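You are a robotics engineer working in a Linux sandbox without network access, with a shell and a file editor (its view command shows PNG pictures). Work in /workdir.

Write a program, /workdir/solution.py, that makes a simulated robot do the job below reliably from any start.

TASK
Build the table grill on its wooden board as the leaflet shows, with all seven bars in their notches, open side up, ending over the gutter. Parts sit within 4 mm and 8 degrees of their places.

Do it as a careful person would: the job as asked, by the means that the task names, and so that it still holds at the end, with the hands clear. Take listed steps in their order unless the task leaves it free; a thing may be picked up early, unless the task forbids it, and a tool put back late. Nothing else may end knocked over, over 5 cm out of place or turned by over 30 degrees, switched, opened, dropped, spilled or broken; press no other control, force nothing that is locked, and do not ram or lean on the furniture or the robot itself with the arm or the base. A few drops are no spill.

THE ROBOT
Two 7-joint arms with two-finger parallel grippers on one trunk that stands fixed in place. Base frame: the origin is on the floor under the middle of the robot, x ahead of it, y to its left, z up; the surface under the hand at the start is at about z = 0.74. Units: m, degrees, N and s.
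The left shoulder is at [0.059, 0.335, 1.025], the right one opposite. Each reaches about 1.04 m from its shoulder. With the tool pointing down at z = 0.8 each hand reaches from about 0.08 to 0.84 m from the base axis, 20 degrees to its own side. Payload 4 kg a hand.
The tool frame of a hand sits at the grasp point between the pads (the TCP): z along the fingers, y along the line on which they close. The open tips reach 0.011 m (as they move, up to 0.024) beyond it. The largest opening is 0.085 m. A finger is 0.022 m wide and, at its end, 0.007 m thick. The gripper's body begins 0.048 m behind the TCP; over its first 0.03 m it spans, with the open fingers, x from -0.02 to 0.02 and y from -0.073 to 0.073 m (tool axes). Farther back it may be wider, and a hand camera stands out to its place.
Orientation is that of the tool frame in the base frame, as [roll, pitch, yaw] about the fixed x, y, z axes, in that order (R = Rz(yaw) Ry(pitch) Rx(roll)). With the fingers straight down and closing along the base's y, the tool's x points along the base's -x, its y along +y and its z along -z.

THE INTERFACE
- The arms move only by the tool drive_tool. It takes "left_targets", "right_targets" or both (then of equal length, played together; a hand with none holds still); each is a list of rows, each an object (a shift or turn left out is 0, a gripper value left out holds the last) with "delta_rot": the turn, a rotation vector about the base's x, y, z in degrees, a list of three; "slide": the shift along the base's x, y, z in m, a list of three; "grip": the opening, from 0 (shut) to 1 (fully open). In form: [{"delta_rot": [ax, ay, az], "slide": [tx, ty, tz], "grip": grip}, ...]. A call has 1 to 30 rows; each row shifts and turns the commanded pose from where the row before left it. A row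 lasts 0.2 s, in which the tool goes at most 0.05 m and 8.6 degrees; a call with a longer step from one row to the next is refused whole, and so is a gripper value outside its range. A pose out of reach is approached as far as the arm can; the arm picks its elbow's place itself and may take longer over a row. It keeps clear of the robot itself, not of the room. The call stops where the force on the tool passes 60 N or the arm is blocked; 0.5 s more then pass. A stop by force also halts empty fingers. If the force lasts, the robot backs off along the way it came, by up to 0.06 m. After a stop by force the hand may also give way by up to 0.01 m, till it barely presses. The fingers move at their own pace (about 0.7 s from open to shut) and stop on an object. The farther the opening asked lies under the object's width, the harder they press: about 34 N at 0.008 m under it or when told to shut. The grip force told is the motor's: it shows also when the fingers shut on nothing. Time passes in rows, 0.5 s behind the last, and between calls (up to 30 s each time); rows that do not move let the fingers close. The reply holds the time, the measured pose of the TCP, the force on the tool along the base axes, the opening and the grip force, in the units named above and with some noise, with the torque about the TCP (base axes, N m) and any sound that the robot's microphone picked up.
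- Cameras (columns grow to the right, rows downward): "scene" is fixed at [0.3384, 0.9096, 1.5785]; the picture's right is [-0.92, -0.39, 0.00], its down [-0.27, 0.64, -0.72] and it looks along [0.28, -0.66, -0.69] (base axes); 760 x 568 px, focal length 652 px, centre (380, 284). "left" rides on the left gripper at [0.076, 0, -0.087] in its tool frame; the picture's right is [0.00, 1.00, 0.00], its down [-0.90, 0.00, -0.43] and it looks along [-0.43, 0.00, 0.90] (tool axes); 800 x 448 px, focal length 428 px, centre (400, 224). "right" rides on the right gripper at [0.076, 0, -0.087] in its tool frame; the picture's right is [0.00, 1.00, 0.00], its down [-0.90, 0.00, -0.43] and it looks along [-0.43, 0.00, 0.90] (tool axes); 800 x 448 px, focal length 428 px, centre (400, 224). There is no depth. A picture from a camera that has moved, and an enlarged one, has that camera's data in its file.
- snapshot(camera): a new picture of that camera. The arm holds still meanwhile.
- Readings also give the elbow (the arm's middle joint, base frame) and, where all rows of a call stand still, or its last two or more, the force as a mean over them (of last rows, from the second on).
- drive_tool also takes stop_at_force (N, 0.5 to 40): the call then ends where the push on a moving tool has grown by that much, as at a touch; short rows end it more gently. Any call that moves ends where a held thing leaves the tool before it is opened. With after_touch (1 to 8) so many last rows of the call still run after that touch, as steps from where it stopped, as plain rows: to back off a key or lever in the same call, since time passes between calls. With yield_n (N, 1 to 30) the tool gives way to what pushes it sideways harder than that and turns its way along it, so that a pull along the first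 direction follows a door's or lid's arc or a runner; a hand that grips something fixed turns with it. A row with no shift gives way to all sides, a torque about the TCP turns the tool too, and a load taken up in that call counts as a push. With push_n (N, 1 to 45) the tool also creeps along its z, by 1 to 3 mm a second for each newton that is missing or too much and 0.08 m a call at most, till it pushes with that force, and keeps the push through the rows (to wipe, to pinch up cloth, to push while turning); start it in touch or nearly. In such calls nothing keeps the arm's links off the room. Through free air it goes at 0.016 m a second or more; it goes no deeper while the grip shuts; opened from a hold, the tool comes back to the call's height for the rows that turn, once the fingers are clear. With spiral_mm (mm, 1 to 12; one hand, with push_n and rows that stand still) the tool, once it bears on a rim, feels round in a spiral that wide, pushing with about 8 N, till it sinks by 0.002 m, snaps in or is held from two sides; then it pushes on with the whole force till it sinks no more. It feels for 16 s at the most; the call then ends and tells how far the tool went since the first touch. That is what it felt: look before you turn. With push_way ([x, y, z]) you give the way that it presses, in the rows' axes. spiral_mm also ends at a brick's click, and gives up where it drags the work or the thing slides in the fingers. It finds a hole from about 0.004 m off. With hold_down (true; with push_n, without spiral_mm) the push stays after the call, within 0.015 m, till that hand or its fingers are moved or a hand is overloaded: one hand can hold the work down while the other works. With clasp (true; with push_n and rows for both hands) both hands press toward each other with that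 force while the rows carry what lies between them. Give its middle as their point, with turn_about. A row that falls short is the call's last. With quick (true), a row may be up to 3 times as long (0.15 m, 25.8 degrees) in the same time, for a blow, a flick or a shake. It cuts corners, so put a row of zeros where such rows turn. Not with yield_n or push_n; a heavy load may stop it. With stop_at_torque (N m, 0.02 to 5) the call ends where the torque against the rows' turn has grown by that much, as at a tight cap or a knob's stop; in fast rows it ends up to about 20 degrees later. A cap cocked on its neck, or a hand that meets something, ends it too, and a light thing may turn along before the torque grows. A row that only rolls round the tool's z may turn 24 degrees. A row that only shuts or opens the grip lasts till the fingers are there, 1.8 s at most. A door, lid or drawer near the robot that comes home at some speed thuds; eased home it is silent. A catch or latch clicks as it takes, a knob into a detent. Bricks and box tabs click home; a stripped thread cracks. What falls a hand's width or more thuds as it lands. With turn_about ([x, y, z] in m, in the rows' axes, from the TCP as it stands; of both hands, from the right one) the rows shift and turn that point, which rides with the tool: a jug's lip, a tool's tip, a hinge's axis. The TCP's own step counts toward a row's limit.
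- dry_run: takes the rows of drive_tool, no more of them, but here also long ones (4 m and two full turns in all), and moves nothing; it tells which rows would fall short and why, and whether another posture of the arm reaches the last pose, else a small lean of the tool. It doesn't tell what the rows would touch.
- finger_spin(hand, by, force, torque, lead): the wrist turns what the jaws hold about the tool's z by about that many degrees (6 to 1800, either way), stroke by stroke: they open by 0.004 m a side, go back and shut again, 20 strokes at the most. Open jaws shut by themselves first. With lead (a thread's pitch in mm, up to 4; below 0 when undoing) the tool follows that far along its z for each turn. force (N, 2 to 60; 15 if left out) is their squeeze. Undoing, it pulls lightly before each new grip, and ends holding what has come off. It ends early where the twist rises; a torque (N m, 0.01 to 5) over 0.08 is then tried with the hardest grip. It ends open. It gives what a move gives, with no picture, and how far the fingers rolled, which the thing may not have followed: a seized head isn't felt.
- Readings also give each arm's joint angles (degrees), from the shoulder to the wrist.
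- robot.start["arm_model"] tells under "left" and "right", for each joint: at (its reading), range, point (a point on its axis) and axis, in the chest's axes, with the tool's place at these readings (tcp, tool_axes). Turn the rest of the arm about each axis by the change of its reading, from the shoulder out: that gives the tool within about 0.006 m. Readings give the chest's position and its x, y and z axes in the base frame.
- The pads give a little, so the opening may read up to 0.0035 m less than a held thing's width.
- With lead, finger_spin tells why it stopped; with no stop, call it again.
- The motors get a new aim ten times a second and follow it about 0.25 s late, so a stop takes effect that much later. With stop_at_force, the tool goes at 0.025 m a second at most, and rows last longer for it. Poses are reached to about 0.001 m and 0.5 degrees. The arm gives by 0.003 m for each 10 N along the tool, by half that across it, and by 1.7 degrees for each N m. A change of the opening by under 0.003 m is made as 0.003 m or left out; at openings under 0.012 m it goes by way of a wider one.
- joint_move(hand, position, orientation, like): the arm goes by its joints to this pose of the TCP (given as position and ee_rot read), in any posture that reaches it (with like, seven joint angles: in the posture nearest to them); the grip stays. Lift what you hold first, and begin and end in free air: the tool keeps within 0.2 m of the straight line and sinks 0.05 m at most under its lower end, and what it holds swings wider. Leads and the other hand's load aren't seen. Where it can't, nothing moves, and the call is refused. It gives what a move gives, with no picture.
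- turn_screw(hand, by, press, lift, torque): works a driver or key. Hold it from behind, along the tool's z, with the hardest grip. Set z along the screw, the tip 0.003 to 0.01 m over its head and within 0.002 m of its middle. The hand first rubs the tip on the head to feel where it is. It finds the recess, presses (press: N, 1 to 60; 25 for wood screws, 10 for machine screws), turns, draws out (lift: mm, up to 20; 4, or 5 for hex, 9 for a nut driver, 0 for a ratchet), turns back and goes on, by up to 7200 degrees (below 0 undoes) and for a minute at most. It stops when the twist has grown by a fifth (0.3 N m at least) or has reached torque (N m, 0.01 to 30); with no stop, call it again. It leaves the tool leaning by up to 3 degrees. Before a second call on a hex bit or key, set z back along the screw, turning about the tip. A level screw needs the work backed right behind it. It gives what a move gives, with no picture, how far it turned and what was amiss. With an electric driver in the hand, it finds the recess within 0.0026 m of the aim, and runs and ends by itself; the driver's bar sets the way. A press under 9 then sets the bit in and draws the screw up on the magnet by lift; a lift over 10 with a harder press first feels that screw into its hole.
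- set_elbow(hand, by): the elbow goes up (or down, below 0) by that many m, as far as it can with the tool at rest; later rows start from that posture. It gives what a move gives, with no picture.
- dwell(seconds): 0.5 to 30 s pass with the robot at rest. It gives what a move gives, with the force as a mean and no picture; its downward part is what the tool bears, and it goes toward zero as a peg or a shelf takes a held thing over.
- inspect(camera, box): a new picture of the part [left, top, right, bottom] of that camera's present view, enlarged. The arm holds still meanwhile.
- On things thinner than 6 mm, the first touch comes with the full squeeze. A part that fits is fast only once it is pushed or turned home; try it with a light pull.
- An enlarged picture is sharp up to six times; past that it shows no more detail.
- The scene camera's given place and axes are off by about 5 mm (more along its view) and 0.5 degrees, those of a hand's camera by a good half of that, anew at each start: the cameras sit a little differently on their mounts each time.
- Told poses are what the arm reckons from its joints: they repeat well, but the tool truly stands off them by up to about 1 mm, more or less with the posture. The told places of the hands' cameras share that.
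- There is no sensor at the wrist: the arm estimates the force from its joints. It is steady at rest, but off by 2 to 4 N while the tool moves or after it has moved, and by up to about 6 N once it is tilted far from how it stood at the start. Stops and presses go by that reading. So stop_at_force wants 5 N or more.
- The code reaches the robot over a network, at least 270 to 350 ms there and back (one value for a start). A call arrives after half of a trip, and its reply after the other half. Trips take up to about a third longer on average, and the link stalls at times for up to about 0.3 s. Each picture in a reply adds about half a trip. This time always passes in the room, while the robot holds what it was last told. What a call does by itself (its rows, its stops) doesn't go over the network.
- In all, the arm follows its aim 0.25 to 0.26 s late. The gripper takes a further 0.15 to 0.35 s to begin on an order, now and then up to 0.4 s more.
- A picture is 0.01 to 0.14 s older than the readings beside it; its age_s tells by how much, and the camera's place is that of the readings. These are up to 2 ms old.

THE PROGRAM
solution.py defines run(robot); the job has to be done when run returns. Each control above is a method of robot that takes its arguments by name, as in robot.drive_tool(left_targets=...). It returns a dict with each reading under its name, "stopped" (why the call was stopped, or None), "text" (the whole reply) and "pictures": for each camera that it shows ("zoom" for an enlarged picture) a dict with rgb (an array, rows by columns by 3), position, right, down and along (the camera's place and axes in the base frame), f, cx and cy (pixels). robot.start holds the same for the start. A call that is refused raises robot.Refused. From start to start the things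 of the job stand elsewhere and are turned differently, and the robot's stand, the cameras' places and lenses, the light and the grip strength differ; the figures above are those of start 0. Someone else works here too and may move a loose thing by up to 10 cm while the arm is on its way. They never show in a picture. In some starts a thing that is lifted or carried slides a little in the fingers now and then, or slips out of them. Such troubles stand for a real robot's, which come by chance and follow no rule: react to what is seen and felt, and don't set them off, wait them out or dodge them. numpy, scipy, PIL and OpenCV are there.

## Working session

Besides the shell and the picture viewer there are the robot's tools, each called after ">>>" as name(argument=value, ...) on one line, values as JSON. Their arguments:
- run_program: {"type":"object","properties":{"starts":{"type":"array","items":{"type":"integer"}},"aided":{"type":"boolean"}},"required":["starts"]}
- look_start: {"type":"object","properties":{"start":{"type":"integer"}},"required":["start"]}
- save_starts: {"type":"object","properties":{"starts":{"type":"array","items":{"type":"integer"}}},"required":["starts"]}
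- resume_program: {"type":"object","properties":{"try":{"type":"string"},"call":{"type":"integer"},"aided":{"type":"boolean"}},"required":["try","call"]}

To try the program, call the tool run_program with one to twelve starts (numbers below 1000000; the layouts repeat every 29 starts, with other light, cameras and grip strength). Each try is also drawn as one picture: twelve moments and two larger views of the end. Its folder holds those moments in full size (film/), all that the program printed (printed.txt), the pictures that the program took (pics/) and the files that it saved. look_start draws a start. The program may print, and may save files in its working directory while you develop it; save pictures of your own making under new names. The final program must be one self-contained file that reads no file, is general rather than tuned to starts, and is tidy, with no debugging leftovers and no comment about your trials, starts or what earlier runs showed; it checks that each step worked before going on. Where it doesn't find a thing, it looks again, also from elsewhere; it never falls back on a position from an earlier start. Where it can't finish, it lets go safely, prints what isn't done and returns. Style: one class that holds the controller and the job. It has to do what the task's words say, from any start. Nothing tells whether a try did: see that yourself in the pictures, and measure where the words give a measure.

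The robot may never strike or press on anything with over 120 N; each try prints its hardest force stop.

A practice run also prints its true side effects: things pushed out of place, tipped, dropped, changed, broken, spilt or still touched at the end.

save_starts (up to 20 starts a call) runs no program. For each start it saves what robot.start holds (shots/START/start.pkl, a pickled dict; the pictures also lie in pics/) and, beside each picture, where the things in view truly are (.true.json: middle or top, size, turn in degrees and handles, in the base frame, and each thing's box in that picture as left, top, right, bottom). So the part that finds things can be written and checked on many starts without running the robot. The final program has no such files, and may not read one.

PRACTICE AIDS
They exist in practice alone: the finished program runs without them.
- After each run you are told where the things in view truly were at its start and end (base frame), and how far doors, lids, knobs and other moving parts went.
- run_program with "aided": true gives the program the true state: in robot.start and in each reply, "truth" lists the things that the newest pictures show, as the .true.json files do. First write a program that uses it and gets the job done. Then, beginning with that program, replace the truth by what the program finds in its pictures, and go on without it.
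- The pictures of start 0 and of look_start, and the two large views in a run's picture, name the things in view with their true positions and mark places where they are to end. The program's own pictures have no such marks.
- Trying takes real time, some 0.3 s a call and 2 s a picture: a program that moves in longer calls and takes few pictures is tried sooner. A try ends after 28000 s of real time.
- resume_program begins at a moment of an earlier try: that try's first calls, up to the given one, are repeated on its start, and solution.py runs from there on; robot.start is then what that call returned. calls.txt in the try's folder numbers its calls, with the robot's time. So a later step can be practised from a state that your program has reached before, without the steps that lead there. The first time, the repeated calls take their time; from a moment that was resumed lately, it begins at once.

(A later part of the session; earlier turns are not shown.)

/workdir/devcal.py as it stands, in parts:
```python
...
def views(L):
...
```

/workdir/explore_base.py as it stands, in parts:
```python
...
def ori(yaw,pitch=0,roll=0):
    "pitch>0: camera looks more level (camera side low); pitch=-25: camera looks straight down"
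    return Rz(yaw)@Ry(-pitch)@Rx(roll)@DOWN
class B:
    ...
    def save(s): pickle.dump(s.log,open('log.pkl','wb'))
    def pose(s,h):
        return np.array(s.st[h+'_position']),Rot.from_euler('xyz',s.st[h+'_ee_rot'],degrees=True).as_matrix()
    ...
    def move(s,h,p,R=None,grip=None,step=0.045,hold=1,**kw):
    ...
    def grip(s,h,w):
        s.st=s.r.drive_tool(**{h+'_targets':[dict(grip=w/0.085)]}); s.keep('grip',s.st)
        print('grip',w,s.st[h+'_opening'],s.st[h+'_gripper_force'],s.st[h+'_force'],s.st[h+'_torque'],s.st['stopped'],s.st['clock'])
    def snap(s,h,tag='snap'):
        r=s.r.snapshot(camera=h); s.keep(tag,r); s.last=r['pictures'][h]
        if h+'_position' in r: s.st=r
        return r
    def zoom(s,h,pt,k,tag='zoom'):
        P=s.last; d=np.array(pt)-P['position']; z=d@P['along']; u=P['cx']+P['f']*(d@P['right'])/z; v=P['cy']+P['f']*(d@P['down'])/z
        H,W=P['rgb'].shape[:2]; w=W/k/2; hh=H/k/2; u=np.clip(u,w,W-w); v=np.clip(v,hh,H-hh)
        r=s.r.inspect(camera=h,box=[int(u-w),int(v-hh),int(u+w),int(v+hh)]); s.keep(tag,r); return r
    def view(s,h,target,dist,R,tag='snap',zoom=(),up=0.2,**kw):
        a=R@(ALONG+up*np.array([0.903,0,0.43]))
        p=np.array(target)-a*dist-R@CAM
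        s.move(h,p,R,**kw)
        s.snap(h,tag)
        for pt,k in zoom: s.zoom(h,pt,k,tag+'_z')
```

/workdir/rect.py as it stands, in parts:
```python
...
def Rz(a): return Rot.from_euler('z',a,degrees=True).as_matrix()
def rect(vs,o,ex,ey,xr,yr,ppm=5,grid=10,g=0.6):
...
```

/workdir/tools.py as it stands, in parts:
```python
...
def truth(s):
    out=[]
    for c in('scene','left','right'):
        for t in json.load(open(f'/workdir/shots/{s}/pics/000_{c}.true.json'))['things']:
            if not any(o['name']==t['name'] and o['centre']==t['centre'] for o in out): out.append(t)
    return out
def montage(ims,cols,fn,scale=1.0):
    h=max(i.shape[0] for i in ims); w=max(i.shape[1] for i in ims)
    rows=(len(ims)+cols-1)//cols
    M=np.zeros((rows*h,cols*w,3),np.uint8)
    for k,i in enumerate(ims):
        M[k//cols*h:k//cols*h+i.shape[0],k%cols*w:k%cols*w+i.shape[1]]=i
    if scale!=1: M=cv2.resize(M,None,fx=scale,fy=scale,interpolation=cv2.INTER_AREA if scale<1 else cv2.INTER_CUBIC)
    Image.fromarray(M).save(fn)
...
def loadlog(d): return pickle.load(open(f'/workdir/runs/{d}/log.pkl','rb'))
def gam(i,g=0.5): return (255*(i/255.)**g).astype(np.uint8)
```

View /workdir/tmp/m1.png

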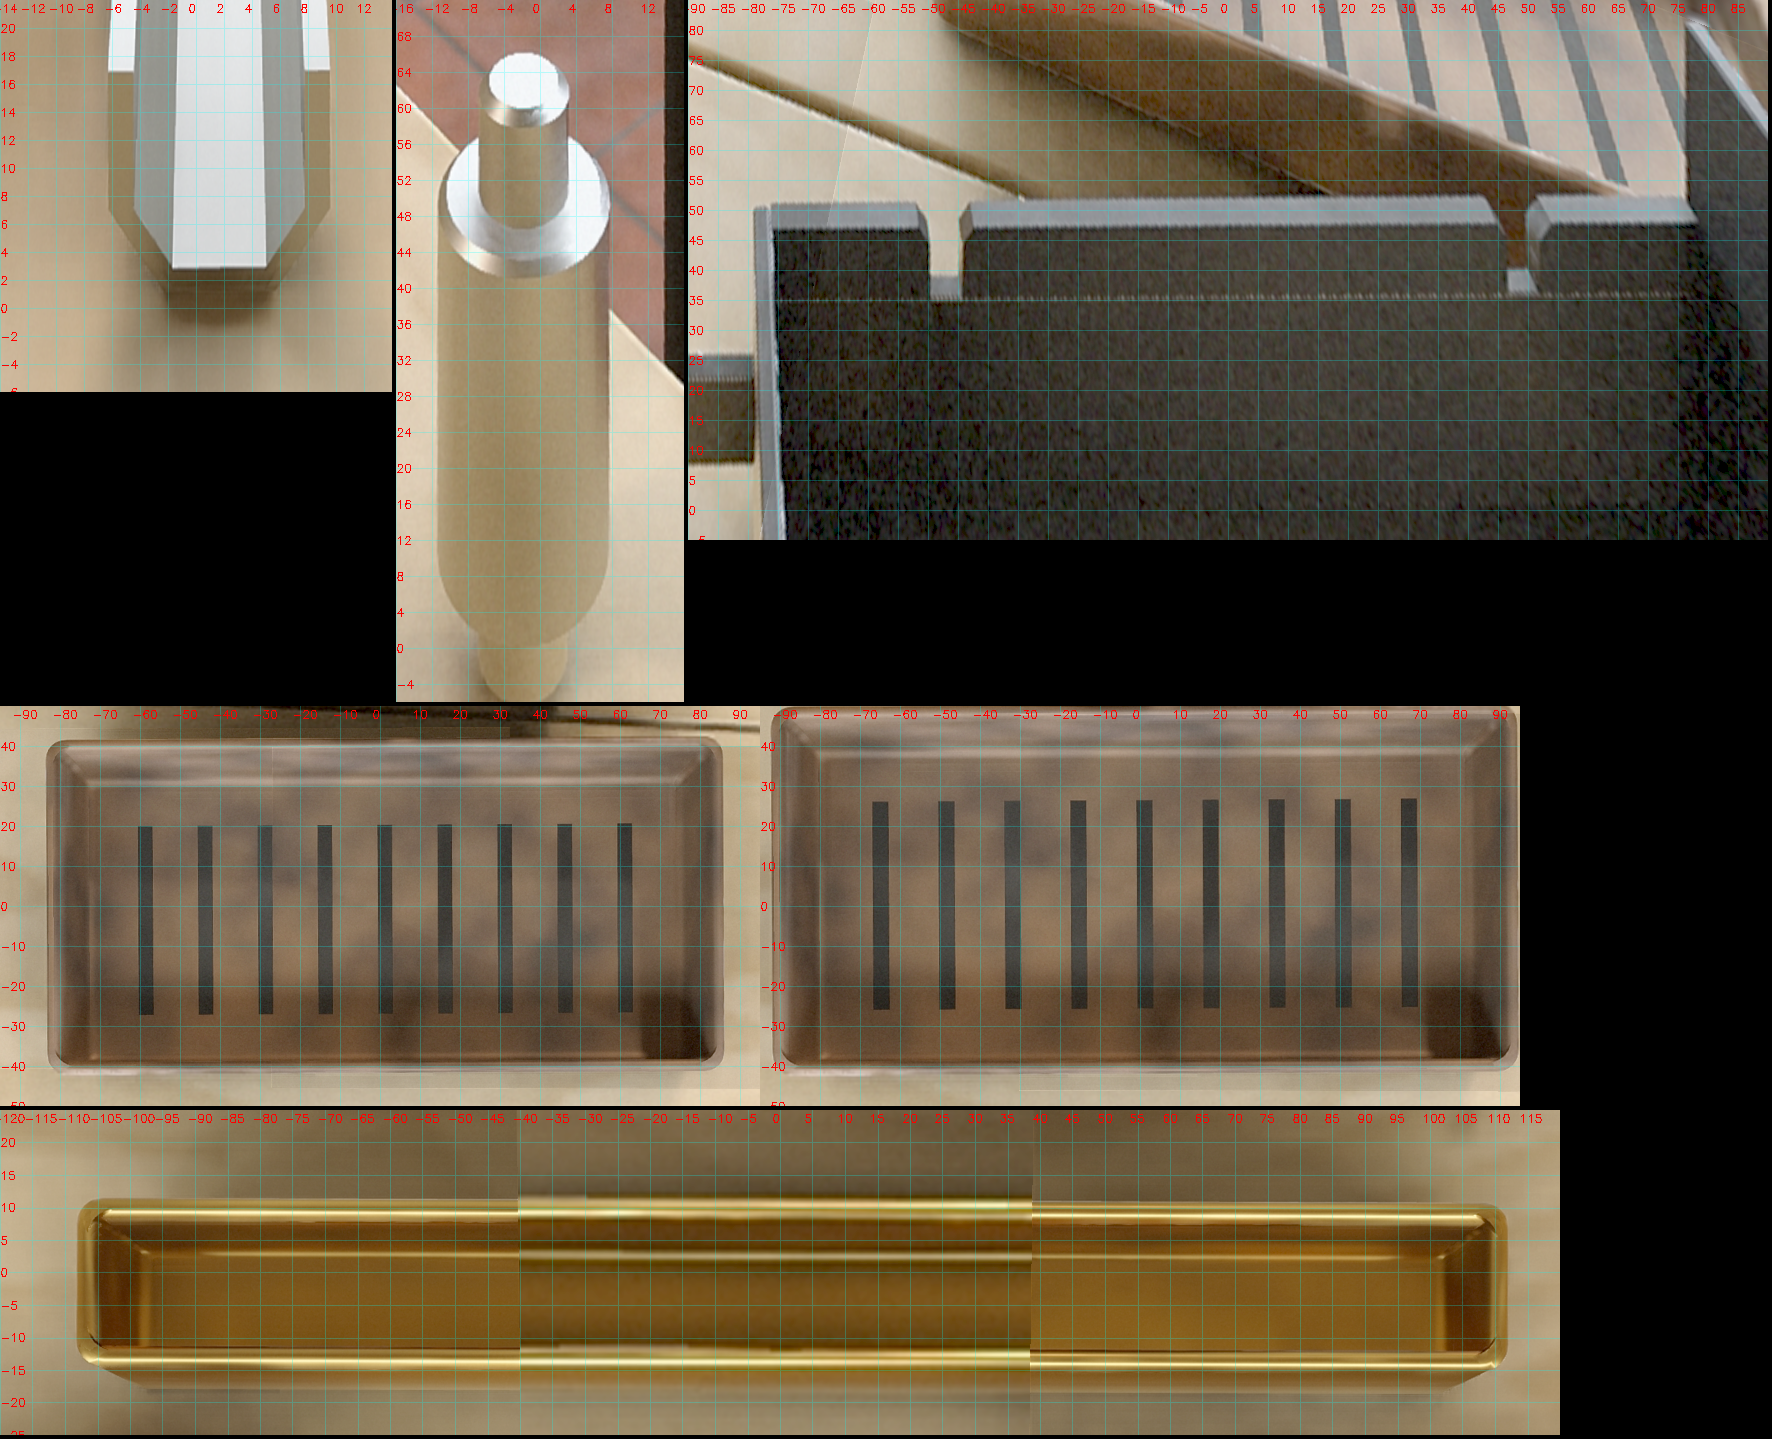

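```bash
cd /workdir
python3 -c "
from tools import *
for t in truth(13): print(t['name'],t['centre'],t['yaw'])" | grep -v bar
cat explore_base.py > solution.py; cat >> solution.py <<'E'
def run(robot):
    b=B(robot)
    T={t['name']:t for t in robot.start['truth']}
    b.move('right',[0.45,-0.35,1.05],ori(200))
    pan=T['black fire pan']
    def PP(x,y,z): return np.r_[pan['centre'][:2],0.74]+Rz(pan['yaw'])@[x,y+.016,z]
    b.move('left',[0.5,0.3,1.05],ori(90))
    hooks=[(PP(x,-.095,.02),3) for x in(-.09,.09)]
    b.view('left',PP(0,-.08,.02),.3,ori(45,20),'hook0',hooks)
    b.view('left',PP(0,-.08,.02),.3,ori(98,30),'hook1',hooks)
    b.view('left',PP(0,-.08,.02),.25,ori(188,-25),'hook2',hooks)
    bd=np.array(T['wooden grill board']['centre'])
    for i,(yaw,pit) in enumerate([(270,0),(180,-25),(90,0)]):
        b.view('left',bd,.33,ori(yaw,pit),'board%d'%i)
    b.view('left',[0.83,0.0,0.79],.3,ori(25,20),'leaf')
    robot.inspect(camera='left',box=[250,50,550,218])
    # small moves
    b.move('left',[0.55,0.1,1.0],ori(180))
    def rel(d,r=(0,0,0),n=1):
        p0,R0=b.pose('left')
        b.st=robot.drive_tool(left_targets=[dict(slide=list(d),delta_rot=list(r))]+[dict(slide=[0,0,0])]*(n-1))
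        p1,R1=b.pose('left')
        print('rel',np.array(d)*1000,r,n,'->',np.round((p1-p0)*1000,2),np.round(Rot.from_matrix(R1@R0.T).as_rotvec(degrees=True),2),b.st['left_force'],b.st['clock'])
    for i in range(3): rel([0,0,0])
    for d in([.0005,0,0],[.0005,0,0],[-.0005,0,0],[0,.0005,0],[0,.0005,0],[0,-.001,0],[0,0,-.001],[0,0,-.02],[0,0,0],[0,0,.02],[0,0,0],[.002,.002,0],[-.002,-.002,0]): rel(d)
    for r in([0,0,.3],[0,0,.3],[0,0,-.3],[.3,0,0],[-.3,0,0],[0,.5,0]): rel([0,0,0],r)
    print(robot.dry_run(left_targets=[dict(slide=[0.1,0,0]),dict(slide=[0.3,0,0])]))
    print(robot.dry_run(left_targets=[dict(slide=[0.1,0,0],delta_rot=[0,0,90])]))
    r=robot.set_elbow(hand='left',by=0.2); print(r['text']); b.st=r
    # gripper outline
    for i,(yaw,pit) in enumerate([(270,0),(180,-25),(90,0)]):
        b.move('left',[0.5,0.45,1.0],ori(180)) if i==0 else None
        b.view('right',bd,.33,ori(yaw,pit),'rboard%d'%i)
    b.move('right',[0.55,-0.2,1.0],ori(90,30))
    b.move('left',[0.55,0.1,0.9],ori(90))
    b.move('right',[0.55,-0.12,0.99],ori(90,55))
    for yaw in(90,180,270):
        b.move('left',[0.55,0.1,0.9],ori(yaw))
        for w in((0.085,) if yaw==90 else (0.085,0.04,0.02) if yaw==180 else (0.02,)):
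            if yaw==180: b.grip('left',w)
            b.snap('right','grip%d_%d'%(yaw,w*1000)); b.zoom('right',[0.55,0.1,0.92],2,'gripz')
    b.move('left',[0.55,0.1,0.9],ori(180)); 
    for w in(0.0,0.004,0.02,0.04,0.06,0.085):
        b.grip('left',w); b.snap('left','self%d'%(w*1000))
    b.save()
E
```

```text
wooden grill board [0.547, 0.068, 0.752] -94.0
steel grill leg [0.366, 0.174, 0.772] -96.0
steel grill leg [0.417, 0.2, 0.772] 120.0
steel grill leg [0.358, 0.063, 0.772] 139.0
steel grill leg [0.357, 0.114, 0.772] -18.0
black fire pan [0.663, 0.388, 0.78] -82.0
brown ember pan [0.431, 0.363, 0.752] -78.0
brass grease gutter [0.7, 0.062, 0.75] 91.0
notched rail [0.679, -0.263, 0.765] -82.0
notched rail [0.726, -0.256, 0.765] -82.0
```

>>> run_program(starts=[13], aided=true)

```text
start 13: the program ran to its end; ended at 130 s after 88 calls; force stops 0; side effects: none; picture: runs/005_start13/film.png
truly, at the start (base frame, m): wooden grill board middle [0.547, 0.068, 0.752], turned -94.0 degrees; steel grill leg middle [0.366, 0.174, 0.772], turned -96.0 degrees; steel grill leg middle [0.417, 0.2, 0.772], turned 120.0 degrees; steel grill leg middle [0.358, 0.063, 0.772], turned 139.0 degrees; steel grill leg middle [0.357, 0.114, 0.772], turned -18.0 degrees; black fire pan middle [0.663, 0.388, 0.78], turned -82.0 degrees; brown ember pan middle [0.431, 0.363, 0.752], turned -78.0 degrees; brass grease gutter middle [0.7, 0.062, 0.75], turned 91.0 degrees; notched rail middle [0.679, -0.263, 0.765], turned -82.0 degrees; notched rail middle [0.726, -0.256, 0.765], turned -82.0 degrees; steel channel bar middle [0.478, -0.132, 0.748], turned -89.0 degrees; steel channel bar middle [0.447, -0.171, 0.748], turned -90.0 degrees; steel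 channel bar middle [0.532, -0.256, 0.748], turned -92.0 degrees; steel channel bar middle [0.366, -0.057, 0.748], turned -1.0 degrees; steel channel bar middle [0.444, -0.298, 0.748], turned -88.0 degrees; steel channel bar middle [0.456, -0.337, 0.748], turned -91.0 degrees
truly, at the end (base frame, m): wooden grill board middle [0.547, 0.068, 0.752], turned -94.0 degrees; steel grill leg middle [0.366, 0.174, 0.772], turned -96.0 degrees; steel grill leg middle [0.417, 0.2, 0.772], turned 120.0 degrees; steel grill leg middle [0.358, 0.063, 0.772], turned 139.0 degrees; steel grill leg middle [0.357, 0.114, 0.772], turned -18.0 degrees; black fire pan middle [0.663, 0.388, 0.78], turned -82.0 degrees; brown ember pan middle [0.431, 0.363, 0.752], turned -78.0 degrees; brass grease gutter middle [0.7, 0.062, 0.75], turned 91.0 degrees; notched rail middle [0.726, -0.256, 0.765], turned -82.0 degrees; steel channel bar middle [0.478, -0.132, 0.748], turned -89.0 degrees; steel channel bar middle [0.447, -0.171, 0.748], turned -90.0 degrees; steel channel bar middle [0.532, -0.256, 0.748], turned -92.0 degrees; steel channel bar middle [0.366, -0.057, 0.748], turned -1.0 degrees; steel channel bar middle [0.444, -0.298, 0.748], turned -88.0 degrees; steel channel bar middle [0.456, -0.337, 0.748], turned -91.0 degrees; steel channel bar middle [0.466, -0.419, 0.748], turned 84.0 degrees
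], [0.0, 0.0, 1.0]]
move left [0.5  0.45 1.  ] err [-0.7  0.7  0.4] [-0.  -0.   0.2] None [-11.8, 22.1, 5.5, 87.4, -2.2, 70.6, 17.4] [0.8, -0.3, 0.2] [0.04, -0.09, -0.09] 0.0851 74.4
move right [0.547  0.0743 0.9914] err [-0.7 -0.2 -0.3] [ 0.1  0.1 -0.1] None [30.1, 52.1, -31.6, 40.0, 24.4, 92.2, 40.1] [-0.5, 0.0, -0.7] [-0.01, 0.1, 0.01] 0.0851 77.9
move right [0.4515 0.068  0.9716] err [-0.3  0.3  0.9] [0.09 0.1  0.14] None [52.7, 28.0, -5.9, 89.3, 30.2, 52.7, -73.9] [1.5, 0.7, -0.9] [0.07, 0.24, -0.11] 0.0851 82.3
move right [0.547  0.0617 0.9914] err [-1.3 -0.5 -1.4] [ 0.1  0.2 -0.1] None [40.8, 47.4, 6.2, 44.5, -4.7, 88.4, -126.6] [-0.4, 0.5, 0.5] [-0.12, -0.05, 0.0] 0.0851 86.7
move right [ 0.55 -0.2   1.  ] err [ 0.7 -0.5  1.7] [-0.1  -0.17  0.  ] None [-6.0, 28.9, -4.7, 84.5, -29.4, 70.4, -77.1] [0.4, 1.5, 0.2] [-0.12, 0.19, -0.19] 0.0851 89.6
move left [0.55 0.1  0.9 ] err [ 0.2  0.1 -0.1] [-0.  -0.1 -0.2] None [14.5, 40.2, -18.9, 78.4, 13.5, 63.6, 55.0] [0.0, -1.0, 1.5] [0.2, 0.11, 0.09] 0.0851 93.3
move right [ 0.55 -0.12  0.99] err [ 0.3 -0.1  0.2] [-0.  0.  0.] None [-14.6, 37.2, -14.9, 92.5, -51.9, 66.1, -58.9] [-0.3, 2.1, 1.2] [-0.09, 0.04, -0.32] 0.0851 95.2
move left [0.55 0.1  0.9 ] err [ 0.9 -0.4  0.1] [-0.  -0.1 -0.1] None [14.5, 40.2, -18.9, 78.3, 13.5, 63.6, 54.9] [0.3, -0.3, 0.1] [-0.02, 0.08, -0.09] 0.0851 96.5
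move left [0.55 0.1  0.9 ] err [-0.9 -0.6  0.1] [-0.1  0.1  0.1] None [27.2, 38.4, 3.7, 79.1, -2.7, 62.7, -23.1] [-0.6, -1.2, -0.4] [0.22, -0.11, -0.06] 0.0851 101.3
grip 0.085 0.0851 0.0 [-0.7, -0.9, -0.6] [0.19, -0.13, -0.08] None 102.4
grip 0.04 0.04 0.1 [-0.7, -1.2, -0.5] [0.23, -0.12, -0.05] None 105.2
grip 0.02 0.0198 0.0 [-0.7, -1.2, -0.5] [0.25, -0.14, -0.08] None 107.8
move left [0.55 0.1  0.9 ] err [ 0.6 -0.4  0. ] [ 0.   0.  -0.2] None [39.7, 40.0, 26.2, 79.4, -18.3, 64.8, -100.9] [0.1, -0.8, 1.5] [0.18, -0.02, -0.09] 0.0198 112.6
move left [0.55 0.1  0.9 ] err [ 0.4  0.  -0.3] [ 0.2 -0.1  0. ] None [27.0, 38.5, 3.3, 78.9, -2.0, 62.6, -23.6] [-1.2, -1.1, -1.2] [0.21, -0.21, -0.14] 0.0198 117.5
grip 0.0 0.0 18.5 [-1.2, -1.2, -1.1] [0.24, -0.22, -0.14] None 118.9
grip 0.004 0.0038 0.0 [-1.1, -1.2, -1.3] [0.23, -0.22, -0.14] None 121.2
grip 0.02 0.0198 0.1 [-1.1, -1.3, -0.9] [0.24, -0.19, -0.15] None 123.2
grip 0.04 0.04 0.0 [-1.1, -1.2, -1.1] [0.24, -0.18, -0.15] None 125.3
grip 0.06 0.0602 0.0 [-1.1, -1.2, -1.2] [0.23, -0.22, -0.14] None 127.5
grip 0.085 0.0848 0.1 [-0.9, -1.5, -1.1] [0.26, -0.18, -0.15] None 129.6
```

```bash
cd /workdir; grep -v '^move.*err \[ *-\?[01]\.[0-9]* *-\?[01]\.[0-9]* *-\?[01]\.[0-9]* *\]' runs/005_start13/printed.txt | cut -c1-700 | grep -v "^right_\|^chest"
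```

```text
move left [ 0.766  -0.0298  0.9875] err [-51.5  21.8   0.1] [-6.44  2.06 13.94] None [32.4, 69.0, -15.6, 1.2, 28.5, 100.8, 111.0] [-0.7, -1.2, 0.0] [0.37, -0.22, -0.1] 0.0851 39.6
rel [0 0 0] (0, 0, 0) 1 -> [ 0.2  0.1 -0.2] [ 0.1 -0.  -0.1] [1.6, -0.7, 0.9] 47.0
rel [0 0 0] (0, 0, 0) 1 -> [0.  0.  0.1] [0. 0. 0.] [1.4, -0.6, 1.0] 48.0
rel [0 0 0] (0, 0, 0) 1 -> [0. 0. 0.] [0. 0. 0.] [1.3, -0.7, 0.7] 49.2
rel [0.5 0.  0. ] (0, 0, 0) 1 -> [0. 0. 0.] [0. 0. 0.] [1.4, -0.7, 1.0] 50.3
rel [0.5 0.  0. ] (0, 0, 0) 1 -> [1.  0.4 0. ] [ 0.  -0.   0.1] [0.3, -2.6, 0.2] 51.4
rel [-0.5  0.   0. ] (0, 0, 0) 1 -> [-0.1 -0.1  0.1] [-0.   0.  -0.1] [0.3, -2.6, 0.3] 52.4
rel [0.  0.5 0. ] (0, 0, 0) 1 -> [0. 0. 0.] [0. 0. 0.] [0.5, -2.7, 0.1] 53.6
rel [0.  0.5 0. ] (0, 0, 0) 1 -> [-0.3  1.1 -0.1] [ 0.  -0.   0.1] [0.1, -1.8, 0.4] 54.7
rel [ 0. -1.  0.] (0, 0, 0) 1 -> [-0.6 -1.9  0. ] [-0.   0.  -0.1] [0.3, -0.9, -0.6] 55.9
rel [ 0.  0. -1.] (0, 0, 0) 1 -> [ 0.1  0.1 -0.5] [0. 0. 0.] [0.1, -0.9, -0.4] 56.9
rel [  0.   0. -20.] (0, 0, 0) 1 -> [  0.4   0.2 -20. ] [ 0.  -0.   0.1] [0.6, -0.6, 0.2] 58.0
rel [0 0 0] (0, 0, 0) 1 -> [-0.1 -0.2 -0.3] [-0.   0.  -0.1] [0.5, -0.7, 0.3] 59.0
rel [ 0.  0. 20.] (0, 0, 0) 1 -> [-0.4  0.2 19.6] [0. 0. 0.] [-0.6, -0.7, 0.9] 60.1
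rel [0 0 0] (0, 0, 0) 1 -> [ 0.   0.  -0.2] [0. 0. 0.] [-0.5, -0.7, 1.0] 61.2
rel [2. 2. 0.] (0, 0, 0) 1 -> [2.5 2.1 0.8] [0.  0.1 0.1] [-1.2, 0.4, -0.6] 62.3
rel [-2. -2.  0.] (0, 0, 0) 1 -> [-2.3 -2.3 -0.2] [-0.  -0.1 -0.1] [0.9, -0.7, -0.3] 63.3
rel [0 0 0] [0, 0, 0.3] 1 -> [0.8 0.5 0. ] [-0.1  0.4  0.4] [0.4, 0.0, 0.3] 64.4
rel [0 0 0] [0, 0, 0.3] 1 -> [-0.1 -0.4  0.4] [-0.1 -0.1  0.5] [0.7, -0.4, 1.5] 65.5
rel [0 0 0] [0, 0, -0.3] 1 -> [ 0.1  0.2 -0.1] [ 0.1  0.  -0.5] [0.4, -0.4, 1.6] 66.5
rel [0 0 0] [0.3, 0, 0] 1 -> [-0.1 -0.1  0. ] [0. 0. 0.] [0.5, -0.2, 1.6] 67.6
rel [0 0 0] [-0.3, 0, 0] 1 -> [0. 0. 0.] [0. 0. 0.] [0.4, -0.3, 1.6] 68.6
rel [0 0 0] [0, 0.5, 0] 1 -> [0.4 0.2 0. ] [-0.2  0.5  0. ] [-0.2, -0.9, 1.3] 69.7
{'stopped': None, 'text': 'left hand would fall short: row 2 (row 2: joint 4 at its end (1 is at the shoulder); short by 0.255 m and 0.0 degrees; no clear posture reaches the last pose from here)', 'left hand would fall short': 'row 2 (row 2: joint 4 at its end (1 is at the shoulder); short by 0.255 m and 0.0 degrees; no clear posture reaches the last pose from here)', 'truth': [{'name': 'wooden grill board', 'centre': [0.547, 0.068, 0.752], 'size': [0.27, 0.18, 0.024], 'yaw': -94.0, 'tilt': 0, 'foot_top_z': [0.74, 0.764]}, {'name': 'steel grill leg', 'centre': [0.366, 0.174, 0.772], 'size': [0.019, 0.019, 0.064], 'yaw': -96.0, 'tilt': 0, 'foot_top_z': [0.74, 0.804]}, {'name': 'steel grill l
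{'stopped': None, 'text': 'every row is in reach', 'every row is in reach': '', 'truth': [{'name': 'wooden grill board', 'centre': [0.547, 0.068, 0.752], 'size': [0.27, 0.18, 0.024], 'yaw': -94.0, 'tilt': 0, 'foot_top_z': [0.74, 0.764]}, {'name': 'steel grill leg', 'centre': [0.366, 0.174, 0.772], 'size': [0.019, 0.019, 0.064], 'yaw': -96.0, 'tilt': 0, 'foot_top_z': [0.74, 0.804]}, {'name': 'steel grill leg', 'centre': [0.417, 0.2, 0.772], 'size': [0.019, 0.019, 0.064], 'yaw': 120.0, 'tilt': 0, 'foot_top_z': [0.74, 0.804]}, {'name': 'steel grill leg', 'centre': [0.358, 0.063, 0.772], 'size': [0.019, 0.019, 0.064], 'yaw': 139.0, 'tilt': 0, 'foot_top_z': [0.74, 0.804]}, {'name': 'steel grill l
clock: 71.6
left_position: [0.5514, 0.0991, 0.9995]
left_ee_rot: [179.8, 0.6, 0.3]
left_force: [-0.2, -1.0, 1.2]
left_torque: [0.11, -0.21, -0.05]
left_opening: 0.0851
left_gripper_force: 0.0
left_joint angles: [24.8, 34.3, 0.1, 67.3, -0.5, 78.8, -24.9]
left_elbow: [0.278, 0.235, 1.3719]
left hand out of reach, approached as far as the arm can: row 1
grip 0.085 0.0851 0.0 [-0.7, -0.9, -0.6] [0.19, -0.13, -0.08] None 102.4
grip 0.04 0.04 0.1 [-0.7, -1.2, -0.5] [0.23, -0.12, -0.05] None 105.2
grip 0.02 0.0198 0.0 [-0.7, -1.2, -0.5] [0.25, -0.14, -0.08] None 107.8
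grip 0.0 0.0 18.5 [-1.2, -1.2, -1.1] [0.24, -0.22, -0.14] None 118.9
grip 0.004 0.0038 0.0 [-1.1, -1.2, -1.3] [0.23, -0.22, -0.14] None 121.2
grip 0.02 0.0198 0.1 [-1.1, -1.3, -0.9] [0.24, -0.19, -0.15] None 123.2
grip 0.04 0.04 0.0 [-1.1, -1.2, -1.1] [0.24, -0.18, -0.15] None 125.3
grip 0.06 0.0602 0.0 [-1.1, -1.2, -1.2] [0.23, -0.22, -0.14] None 127.5
grip 0.085 0.0848 0.1 [-0.9, -1.5, -1.1] [0.26, -0.18, -0.15] None 129.6
```

```bash
cd /workdir
python3 -c "
from devcal import *
VV=views(loadlog('005_start13'))
for i,v in enumerate(VV): print(i,v['tag'],end='; ')
montage([gam(VV[i]['rgb'],.6)[::-1,::-1] for i in (3,6,15,19,21,25)],2,'tmp/m1.png')
"
```

```text
0 start; 1 start; 2 hook0; 3 hook0_z; 4 hook0_z; 5 hook1; 6 hook1_z; 7 hook1_z; 8 hook2; 9 hook2_z; 10 hook2_z; 11 board0; 12 board1; 13 board2; 14 leaf; 15 rboard0; 16 rboard1; 17 rboard2; 18 grip90_85; 19 gripz; 20 grip180_85; 21 gripz; 22 grip180_40; 23 gripz; 24 grip180_20; 25 gripz; 26 grip270_20; 27 gripz; 28 self0; 29 self4; 30 self20; 31 self40; 32 self60; 33 self85; 
```

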